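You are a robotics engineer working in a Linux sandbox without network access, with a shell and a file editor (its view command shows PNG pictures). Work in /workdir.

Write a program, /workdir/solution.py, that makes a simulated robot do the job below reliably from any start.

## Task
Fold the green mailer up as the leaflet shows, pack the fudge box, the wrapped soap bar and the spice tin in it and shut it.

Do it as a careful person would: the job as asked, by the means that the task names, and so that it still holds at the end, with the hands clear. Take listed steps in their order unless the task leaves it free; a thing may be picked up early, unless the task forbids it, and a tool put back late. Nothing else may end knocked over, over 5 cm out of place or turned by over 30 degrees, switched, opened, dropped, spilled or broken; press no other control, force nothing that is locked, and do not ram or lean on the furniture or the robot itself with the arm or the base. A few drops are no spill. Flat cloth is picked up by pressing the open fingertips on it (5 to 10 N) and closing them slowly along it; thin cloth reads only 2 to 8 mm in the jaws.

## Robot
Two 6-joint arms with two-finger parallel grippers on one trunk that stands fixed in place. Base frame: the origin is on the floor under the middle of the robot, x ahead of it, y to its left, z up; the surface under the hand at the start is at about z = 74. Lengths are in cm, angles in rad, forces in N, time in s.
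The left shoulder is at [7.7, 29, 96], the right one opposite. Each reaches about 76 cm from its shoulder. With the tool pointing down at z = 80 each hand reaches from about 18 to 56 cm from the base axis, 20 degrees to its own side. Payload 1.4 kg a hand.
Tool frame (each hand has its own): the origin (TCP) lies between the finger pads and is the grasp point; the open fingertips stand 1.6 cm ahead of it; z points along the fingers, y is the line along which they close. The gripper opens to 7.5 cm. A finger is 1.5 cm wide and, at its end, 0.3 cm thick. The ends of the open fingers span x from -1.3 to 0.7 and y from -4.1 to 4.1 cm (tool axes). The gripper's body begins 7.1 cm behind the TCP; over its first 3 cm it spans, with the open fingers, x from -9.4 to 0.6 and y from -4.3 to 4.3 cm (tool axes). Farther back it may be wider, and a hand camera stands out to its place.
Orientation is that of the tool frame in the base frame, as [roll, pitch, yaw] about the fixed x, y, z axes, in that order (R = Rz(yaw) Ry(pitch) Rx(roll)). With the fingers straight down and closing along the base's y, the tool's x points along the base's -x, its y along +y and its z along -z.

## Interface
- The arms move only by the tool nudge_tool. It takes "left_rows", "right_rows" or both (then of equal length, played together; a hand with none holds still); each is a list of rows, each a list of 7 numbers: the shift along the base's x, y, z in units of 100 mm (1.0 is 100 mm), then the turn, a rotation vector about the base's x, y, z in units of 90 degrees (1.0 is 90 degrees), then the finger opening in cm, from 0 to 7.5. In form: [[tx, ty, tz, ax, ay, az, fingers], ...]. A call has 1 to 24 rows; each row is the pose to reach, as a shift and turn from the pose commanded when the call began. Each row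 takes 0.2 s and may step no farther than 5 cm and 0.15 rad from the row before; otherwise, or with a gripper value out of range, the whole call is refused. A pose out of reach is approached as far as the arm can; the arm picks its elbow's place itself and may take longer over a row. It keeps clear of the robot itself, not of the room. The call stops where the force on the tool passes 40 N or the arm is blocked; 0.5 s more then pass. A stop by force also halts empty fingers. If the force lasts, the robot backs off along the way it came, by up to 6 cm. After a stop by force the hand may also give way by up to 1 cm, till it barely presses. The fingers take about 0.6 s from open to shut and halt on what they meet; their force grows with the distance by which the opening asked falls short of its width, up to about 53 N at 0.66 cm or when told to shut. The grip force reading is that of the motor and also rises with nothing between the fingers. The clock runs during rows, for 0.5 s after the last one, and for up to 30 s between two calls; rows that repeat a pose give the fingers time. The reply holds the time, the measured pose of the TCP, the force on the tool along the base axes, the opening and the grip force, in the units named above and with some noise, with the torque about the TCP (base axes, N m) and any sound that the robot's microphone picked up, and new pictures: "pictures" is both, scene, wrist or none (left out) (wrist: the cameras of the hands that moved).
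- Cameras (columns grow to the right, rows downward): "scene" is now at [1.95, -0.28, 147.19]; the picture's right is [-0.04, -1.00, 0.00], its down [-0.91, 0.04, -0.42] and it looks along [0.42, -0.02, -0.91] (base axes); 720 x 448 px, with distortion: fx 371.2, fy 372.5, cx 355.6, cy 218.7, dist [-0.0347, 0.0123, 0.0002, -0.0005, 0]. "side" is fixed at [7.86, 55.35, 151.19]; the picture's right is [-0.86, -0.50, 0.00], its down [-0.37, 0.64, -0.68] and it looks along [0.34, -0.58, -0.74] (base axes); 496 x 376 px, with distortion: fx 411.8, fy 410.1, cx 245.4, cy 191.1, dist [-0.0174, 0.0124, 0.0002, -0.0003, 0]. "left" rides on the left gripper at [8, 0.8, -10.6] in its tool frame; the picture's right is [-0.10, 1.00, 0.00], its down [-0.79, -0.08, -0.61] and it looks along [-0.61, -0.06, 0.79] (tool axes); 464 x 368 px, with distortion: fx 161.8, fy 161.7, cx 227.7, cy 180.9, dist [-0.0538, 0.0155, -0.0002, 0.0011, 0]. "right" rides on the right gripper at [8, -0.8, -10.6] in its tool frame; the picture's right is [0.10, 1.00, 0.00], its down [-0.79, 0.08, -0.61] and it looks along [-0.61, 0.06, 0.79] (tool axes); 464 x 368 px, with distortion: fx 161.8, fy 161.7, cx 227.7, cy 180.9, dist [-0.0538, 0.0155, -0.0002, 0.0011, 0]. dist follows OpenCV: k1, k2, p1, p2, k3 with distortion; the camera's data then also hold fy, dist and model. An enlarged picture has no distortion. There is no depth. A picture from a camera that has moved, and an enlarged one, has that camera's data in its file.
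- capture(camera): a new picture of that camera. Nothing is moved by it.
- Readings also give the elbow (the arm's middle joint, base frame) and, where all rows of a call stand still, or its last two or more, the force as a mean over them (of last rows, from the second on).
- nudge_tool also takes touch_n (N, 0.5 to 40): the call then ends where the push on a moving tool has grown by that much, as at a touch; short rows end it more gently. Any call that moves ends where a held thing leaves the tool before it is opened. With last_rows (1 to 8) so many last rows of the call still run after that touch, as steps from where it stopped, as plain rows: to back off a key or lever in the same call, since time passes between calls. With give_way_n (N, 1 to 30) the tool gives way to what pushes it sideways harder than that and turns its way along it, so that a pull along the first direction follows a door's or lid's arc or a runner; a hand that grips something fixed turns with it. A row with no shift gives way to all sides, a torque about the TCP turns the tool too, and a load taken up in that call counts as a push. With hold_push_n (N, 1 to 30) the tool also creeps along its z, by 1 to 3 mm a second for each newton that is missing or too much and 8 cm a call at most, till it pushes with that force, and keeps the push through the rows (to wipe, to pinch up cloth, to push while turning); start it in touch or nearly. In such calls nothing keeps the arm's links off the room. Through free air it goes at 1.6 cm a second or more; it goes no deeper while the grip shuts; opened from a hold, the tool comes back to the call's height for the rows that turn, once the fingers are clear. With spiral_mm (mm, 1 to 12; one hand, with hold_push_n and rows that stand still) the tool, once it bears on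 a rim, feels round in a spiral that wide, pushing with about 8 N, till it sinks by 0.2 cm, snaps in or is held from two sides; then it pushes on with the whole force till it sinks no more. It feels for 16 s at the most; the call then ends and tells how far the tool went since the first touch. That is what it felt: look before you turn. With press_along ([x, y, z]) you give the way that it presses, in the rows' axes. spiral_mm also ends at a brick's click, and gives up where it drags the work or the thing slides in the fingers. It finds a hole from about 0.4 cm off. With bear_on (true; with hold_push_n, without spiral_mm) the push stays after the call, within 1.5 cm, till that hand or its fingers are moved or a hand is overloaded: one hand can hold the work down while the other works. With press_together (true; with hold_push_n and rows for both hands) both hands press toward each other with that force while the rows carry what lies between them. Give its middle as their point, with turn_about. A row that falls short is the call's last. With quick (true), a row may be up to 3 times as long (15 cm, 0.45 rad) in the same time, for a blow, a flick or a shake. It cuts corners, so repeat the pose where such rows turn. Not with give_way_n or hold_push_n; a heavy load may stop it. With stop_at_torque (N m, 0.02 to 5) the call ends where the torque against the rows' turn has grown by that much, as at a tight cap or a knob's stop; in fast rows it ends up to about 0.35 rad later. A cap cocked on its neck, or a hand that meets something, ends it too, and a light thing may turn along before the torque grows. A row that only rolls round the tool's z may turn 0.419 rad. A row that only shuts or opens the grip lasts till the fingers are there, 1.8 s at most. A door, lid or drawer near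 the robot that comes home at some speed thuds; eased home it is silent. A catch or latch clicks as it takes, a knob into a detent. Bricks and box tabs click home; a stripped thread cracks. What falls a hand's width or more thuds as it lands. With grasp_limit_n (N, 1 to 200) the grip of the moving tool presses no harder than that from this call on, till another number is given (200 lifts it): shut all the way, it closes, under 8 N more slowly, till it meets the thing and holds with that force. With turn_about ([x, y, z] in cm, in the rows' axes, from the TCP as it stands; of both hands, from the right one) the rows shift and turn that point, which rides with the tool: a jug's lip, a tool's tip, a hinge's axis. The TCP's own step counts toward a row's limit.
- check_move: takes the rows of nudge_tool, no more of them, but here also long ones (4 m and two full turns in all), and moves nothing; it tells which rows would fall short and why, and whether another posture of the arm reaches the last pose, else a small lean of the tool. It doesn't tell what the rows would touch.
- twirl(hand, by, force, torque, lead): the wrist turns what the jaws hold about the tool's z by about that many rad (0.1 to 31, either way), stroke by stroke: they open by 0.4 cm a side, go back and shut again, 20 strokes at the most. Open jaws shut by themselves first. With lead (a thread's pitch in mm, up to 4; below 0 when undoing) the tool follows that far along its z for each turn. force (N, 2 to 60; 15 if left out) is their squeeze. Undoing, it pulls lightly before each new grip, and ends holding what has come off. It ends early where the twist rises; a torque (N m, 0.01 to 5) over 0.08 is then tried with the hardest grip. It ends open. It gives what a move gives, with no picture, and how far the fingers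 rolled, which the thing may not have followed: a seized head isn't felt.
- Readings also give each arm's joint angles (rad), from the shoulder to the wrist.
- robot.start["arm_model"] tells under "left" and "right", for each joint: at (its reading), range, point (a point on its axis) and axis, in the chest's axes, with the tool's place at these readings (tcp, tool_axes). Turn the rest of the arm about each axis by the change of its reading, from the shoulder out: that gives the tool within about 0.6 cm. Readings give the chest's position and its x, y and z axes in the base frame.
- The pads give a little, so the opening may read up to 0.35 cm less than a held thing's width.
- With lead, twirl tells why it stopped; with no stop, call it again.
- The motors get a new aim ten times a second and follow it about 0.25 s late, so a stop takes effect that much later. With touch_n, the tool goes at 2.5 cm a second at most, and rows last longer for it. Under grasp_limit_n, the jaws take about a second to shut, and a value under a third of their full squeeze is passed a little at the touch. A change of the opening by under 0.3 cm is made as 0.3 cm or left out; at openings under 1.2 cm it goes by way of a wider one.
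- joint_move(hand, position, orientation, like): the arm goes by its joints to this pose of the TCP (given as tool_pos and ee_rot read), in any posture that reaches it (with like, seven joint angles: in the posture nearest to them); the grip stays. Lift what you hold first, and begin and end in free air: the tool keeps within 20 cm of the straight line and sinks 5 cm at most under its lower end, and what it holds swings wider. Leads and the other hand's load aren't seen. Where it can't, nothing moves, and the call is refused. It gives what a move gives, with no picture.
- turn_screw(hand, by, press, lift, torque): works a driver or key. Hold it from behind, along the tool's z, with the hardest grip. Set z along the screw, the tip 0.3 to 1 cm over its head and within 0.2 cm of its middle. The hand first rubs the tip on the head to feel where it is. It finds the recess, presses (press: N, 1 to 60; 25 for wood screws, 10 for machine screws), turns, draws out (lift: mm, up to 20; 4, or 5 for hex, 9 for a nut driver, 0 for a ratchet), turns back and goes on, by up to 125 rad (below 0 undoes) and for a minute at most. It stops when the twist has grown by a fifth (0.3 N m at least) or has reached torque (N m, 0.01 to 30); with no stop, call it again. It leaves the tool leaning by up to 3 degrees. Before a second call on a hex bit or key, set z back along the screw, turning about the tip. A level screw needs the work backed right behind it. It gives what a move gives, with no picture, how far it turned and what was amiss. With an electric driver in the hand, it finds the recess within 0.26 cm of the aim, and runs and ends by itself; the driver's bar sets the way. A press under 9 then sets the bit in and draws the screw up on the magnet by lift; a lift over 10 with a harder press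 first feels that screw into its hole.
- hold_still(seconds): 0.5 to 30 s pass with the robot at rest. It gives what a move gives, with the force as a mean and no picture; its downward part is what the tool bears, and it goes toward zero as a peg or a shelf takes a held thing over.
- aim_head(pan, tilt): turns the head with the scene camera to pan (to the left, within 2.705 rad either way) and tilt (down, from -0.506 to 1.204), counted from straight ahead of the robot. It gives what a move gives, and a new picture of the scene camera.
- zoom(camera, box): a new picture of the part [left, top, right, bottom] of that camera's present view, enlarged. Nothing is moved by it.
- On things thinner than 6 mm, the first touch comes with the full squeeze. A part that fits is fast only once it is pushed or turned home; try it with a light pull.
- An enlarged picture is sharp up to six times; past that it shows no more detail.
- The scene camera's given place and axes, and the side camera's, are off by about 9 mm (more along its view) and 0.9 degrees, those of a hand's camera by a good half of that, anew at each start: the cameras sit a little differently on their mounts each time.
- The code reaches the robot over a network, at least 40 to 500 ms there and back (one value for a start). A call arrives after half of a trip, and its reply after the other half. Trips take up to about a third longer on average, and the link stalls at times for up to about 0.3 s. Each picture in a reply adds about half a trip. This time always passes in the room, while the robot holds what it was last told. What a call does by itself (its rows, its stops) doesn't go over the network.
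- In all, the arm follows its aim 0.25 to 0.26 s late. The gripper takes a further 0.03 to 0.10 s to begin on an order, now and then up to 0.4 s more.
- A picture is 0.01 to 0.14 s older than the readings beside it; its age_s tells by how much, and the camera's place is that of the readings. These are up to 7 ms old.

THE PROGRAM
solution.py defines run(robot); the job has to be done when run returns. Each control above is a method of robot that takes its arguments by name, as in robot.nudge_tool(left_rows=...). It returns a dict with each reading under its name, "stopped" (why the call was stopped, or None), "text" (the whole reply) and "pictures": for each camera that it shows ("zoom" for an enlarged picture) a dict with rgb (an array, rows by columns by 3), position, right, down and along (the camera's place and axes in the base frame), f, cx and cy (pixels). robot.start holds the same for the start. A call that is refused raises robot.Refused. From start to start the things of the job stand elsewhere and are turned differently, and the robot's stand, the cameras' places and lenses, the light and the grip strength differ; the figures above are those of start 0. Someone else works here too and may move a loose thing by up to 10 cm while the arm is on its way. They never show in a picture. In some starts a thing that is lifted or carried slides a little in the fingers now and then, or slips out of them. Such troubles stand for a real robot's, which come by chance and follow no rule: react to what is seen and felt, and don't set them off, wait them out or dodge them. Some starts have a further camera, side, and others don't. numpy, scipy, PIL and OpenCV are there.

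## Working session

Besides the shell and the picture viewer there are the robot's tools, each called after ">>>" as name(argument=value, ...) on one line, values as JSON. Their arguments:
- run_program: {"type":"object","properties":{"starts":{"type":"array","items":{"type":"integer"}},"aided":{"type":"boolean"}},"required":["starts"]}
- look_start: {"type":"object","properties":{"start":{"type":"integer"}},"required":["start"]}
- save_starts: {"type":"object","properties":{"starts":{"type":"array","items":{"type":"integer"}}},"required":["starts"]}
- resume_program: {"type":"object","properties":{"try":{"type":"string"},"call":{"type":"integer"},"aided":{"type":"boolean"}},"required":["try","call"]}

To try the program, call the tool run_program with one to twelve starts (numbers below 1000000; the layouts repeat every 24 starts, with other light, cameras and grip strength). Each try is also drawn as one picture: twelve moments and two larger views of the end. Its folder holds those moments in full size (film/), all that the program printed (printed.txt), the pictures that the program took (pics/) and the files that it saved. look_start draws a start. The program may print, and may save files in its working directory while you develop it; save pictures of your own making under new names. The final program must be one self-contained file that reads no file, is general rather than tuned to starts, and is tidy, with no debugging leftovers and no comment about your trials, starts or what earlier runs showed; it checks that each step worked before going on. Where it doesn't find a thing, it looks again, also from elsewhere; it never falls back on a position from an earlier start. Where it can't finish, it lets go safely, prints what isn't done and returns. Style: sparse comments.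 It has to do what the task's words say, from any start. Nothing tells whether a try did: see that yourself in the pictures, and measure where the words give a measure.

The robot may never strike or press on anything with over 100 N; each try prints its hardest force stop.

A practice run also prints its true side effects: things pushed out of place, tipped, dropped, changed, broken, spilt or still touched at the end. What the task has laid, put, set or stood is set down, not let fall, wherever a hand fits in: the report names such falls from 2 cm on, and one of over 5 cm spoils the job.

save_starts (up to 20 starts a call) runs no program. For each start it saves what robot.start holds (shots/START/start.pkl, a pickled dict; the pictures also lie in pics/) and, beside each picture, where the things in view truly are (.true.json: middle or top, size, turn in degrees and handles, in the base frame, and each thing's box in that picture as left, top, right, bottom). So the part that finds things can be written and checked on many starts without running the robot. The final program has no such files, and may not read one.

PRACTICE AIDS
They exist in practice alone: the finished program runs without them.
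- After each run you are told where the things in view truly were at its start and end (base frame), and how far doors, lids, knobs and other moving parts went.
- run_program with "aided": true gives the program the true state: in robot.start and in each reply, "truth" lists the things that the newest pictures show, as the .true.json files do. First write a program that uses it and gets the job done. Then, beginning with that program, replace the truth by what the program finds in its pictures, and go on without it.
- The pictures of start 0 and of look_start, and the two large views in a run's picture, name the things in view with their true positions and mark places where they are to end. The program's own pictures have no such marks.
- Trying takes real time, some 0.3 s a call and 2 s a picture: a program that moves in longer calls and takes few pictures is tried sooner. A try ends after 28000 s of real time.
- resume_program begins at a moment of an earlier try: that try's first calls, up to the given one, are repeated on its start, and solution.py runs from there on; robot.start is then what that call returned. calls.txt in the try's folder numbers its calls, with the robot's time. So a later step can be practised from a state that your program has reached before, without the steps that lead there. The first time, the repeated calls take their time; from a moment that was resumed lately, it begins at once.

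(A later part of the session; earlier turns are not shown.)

View /workdir/runs/128_start519/film.png

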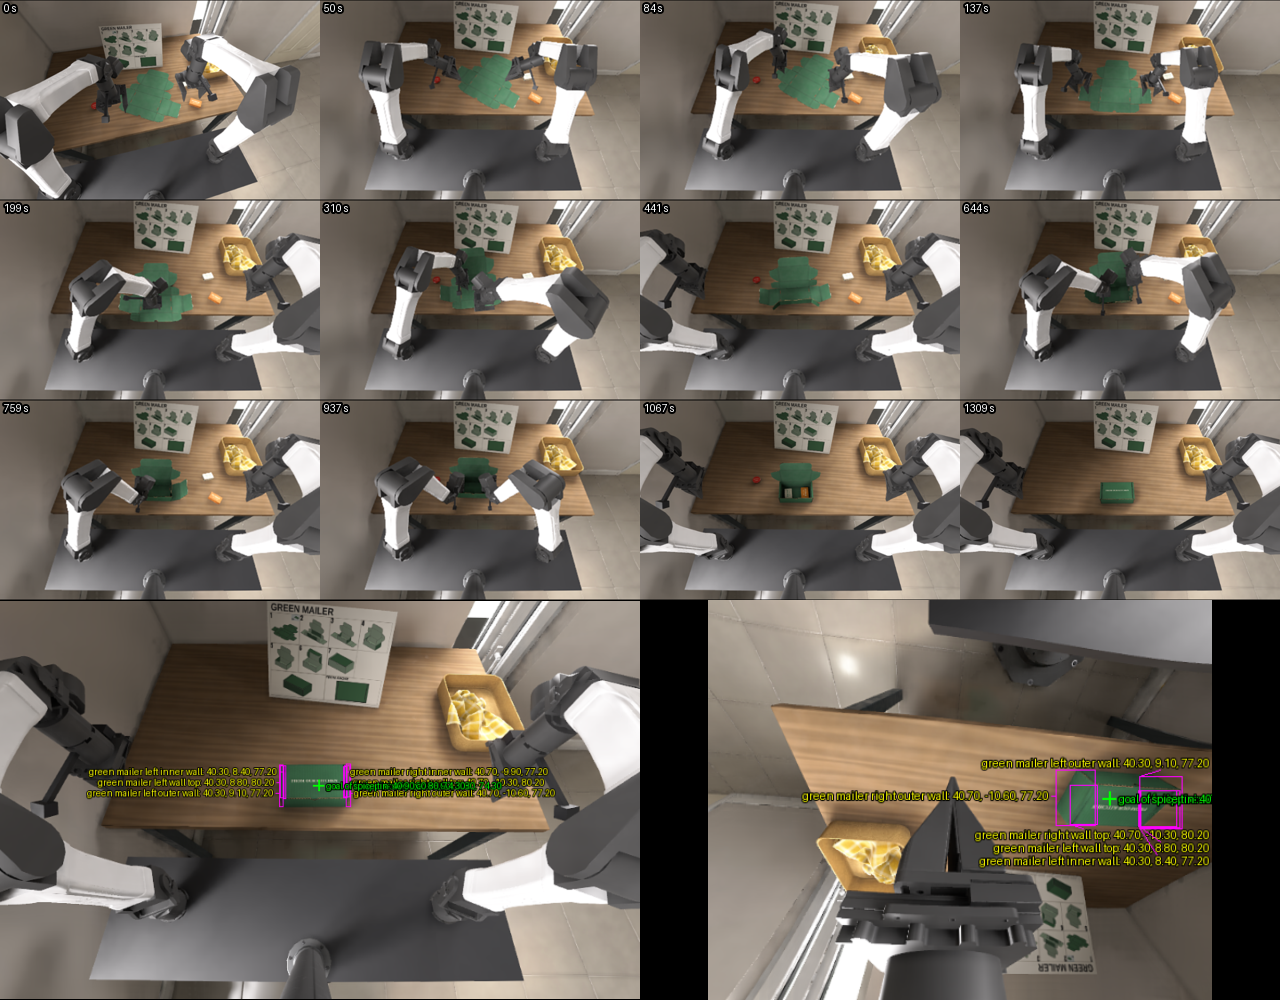

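View /workdir/runs/128_start522/film.png

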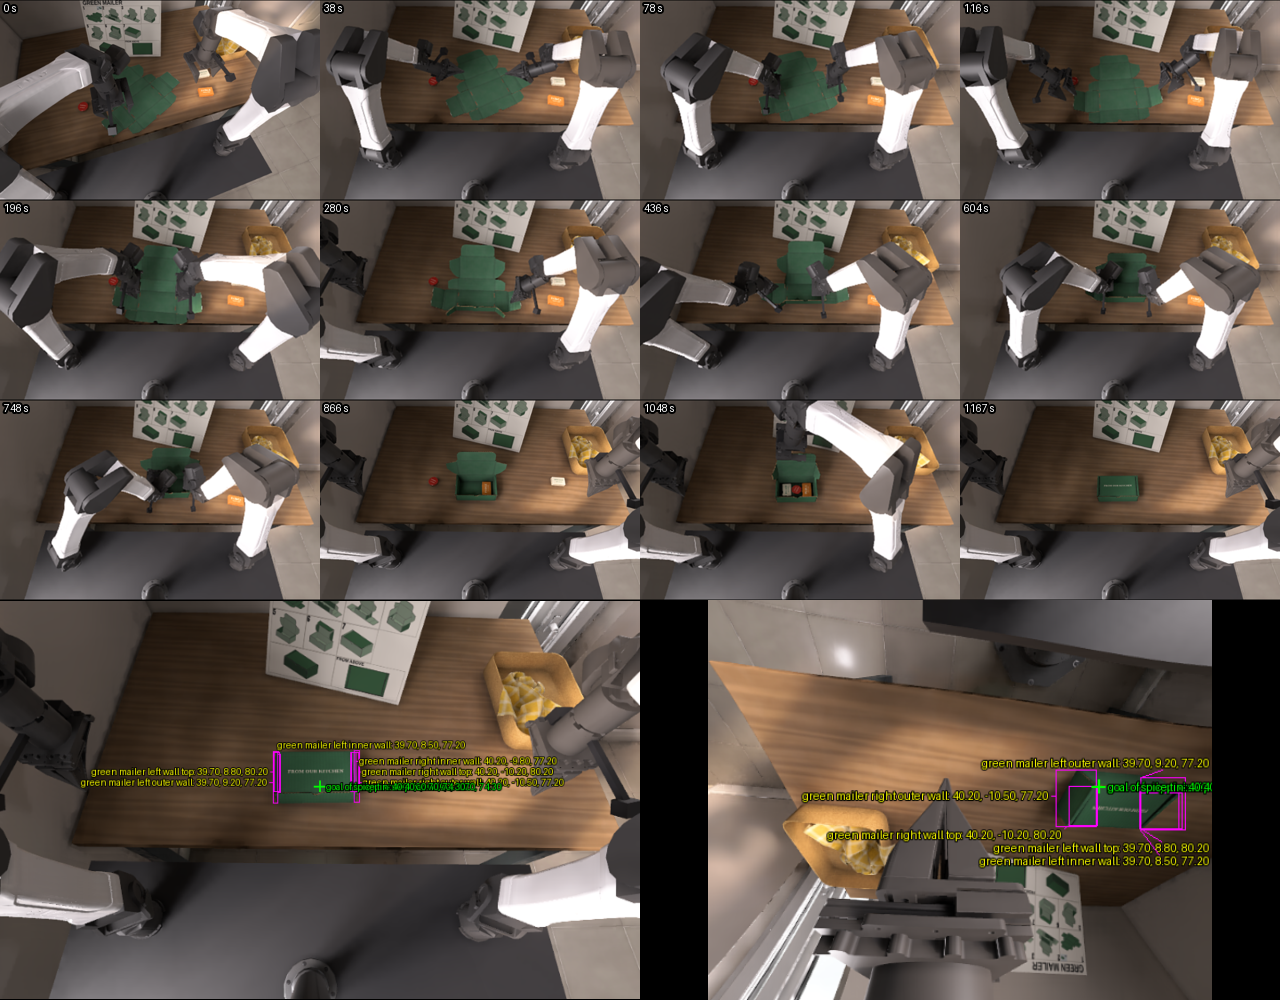

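```bash
cd /workdir && for d in runs/128_start*; do echo "== $d"; cmp $d/solution.py solution.py && tail -n 3 $d/printed.txt; done
```

```text
== runs/128_start504
The mailer is folded, packed and shut.
== runs/128_start509
pack was stopped: the good isn't in the fingers
The mailer is folded, packed and shut.
== runs/128_start511
The mailer is folded, packed and shut.
== runs/128_start512
The mailer is folded, packed and shut.
== runs/128_start513
The mailer is folded, packed and shut.
== runs/128_start514
roll_side was stopped: stopped in row 4 (right hand): the force on the tool passed its limit at 40 N (the readings are from after the stop); the commanded pose is now the measured one
The mailer is folded, packed and shut.
== runs/128_start516
fold_ears was stopped: stopped in row 2 (right hand): the force on the tool passed its limit at 40 N (the readings are from after the stop); the commanded pose is now the measured one
The mailer is folded, packed and shut.
== runs/128_start517
The mailer is folded, packed and shut.
== runs/128_start519
raise_back was stopped: stopped in row 7 (right hand): the force on the tool passed its limit at 40 N (the readings are from after the stop); the commanded pose is now the measured one
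The mailer is folded, packed and shut.
== runs/128_start520
The mailer is folded, packed and shut.
== runs/128_start522
roll_side was stopped: stopped in row 5 (left hand): the arm was blocked (hand on something outside); the commanded pose is now the measured one
pack was stopped: the good isn't in the fingers
The mailer is folded, packed and shut.
== runs/128_start524
The mailer is folded, packed and shut.
```

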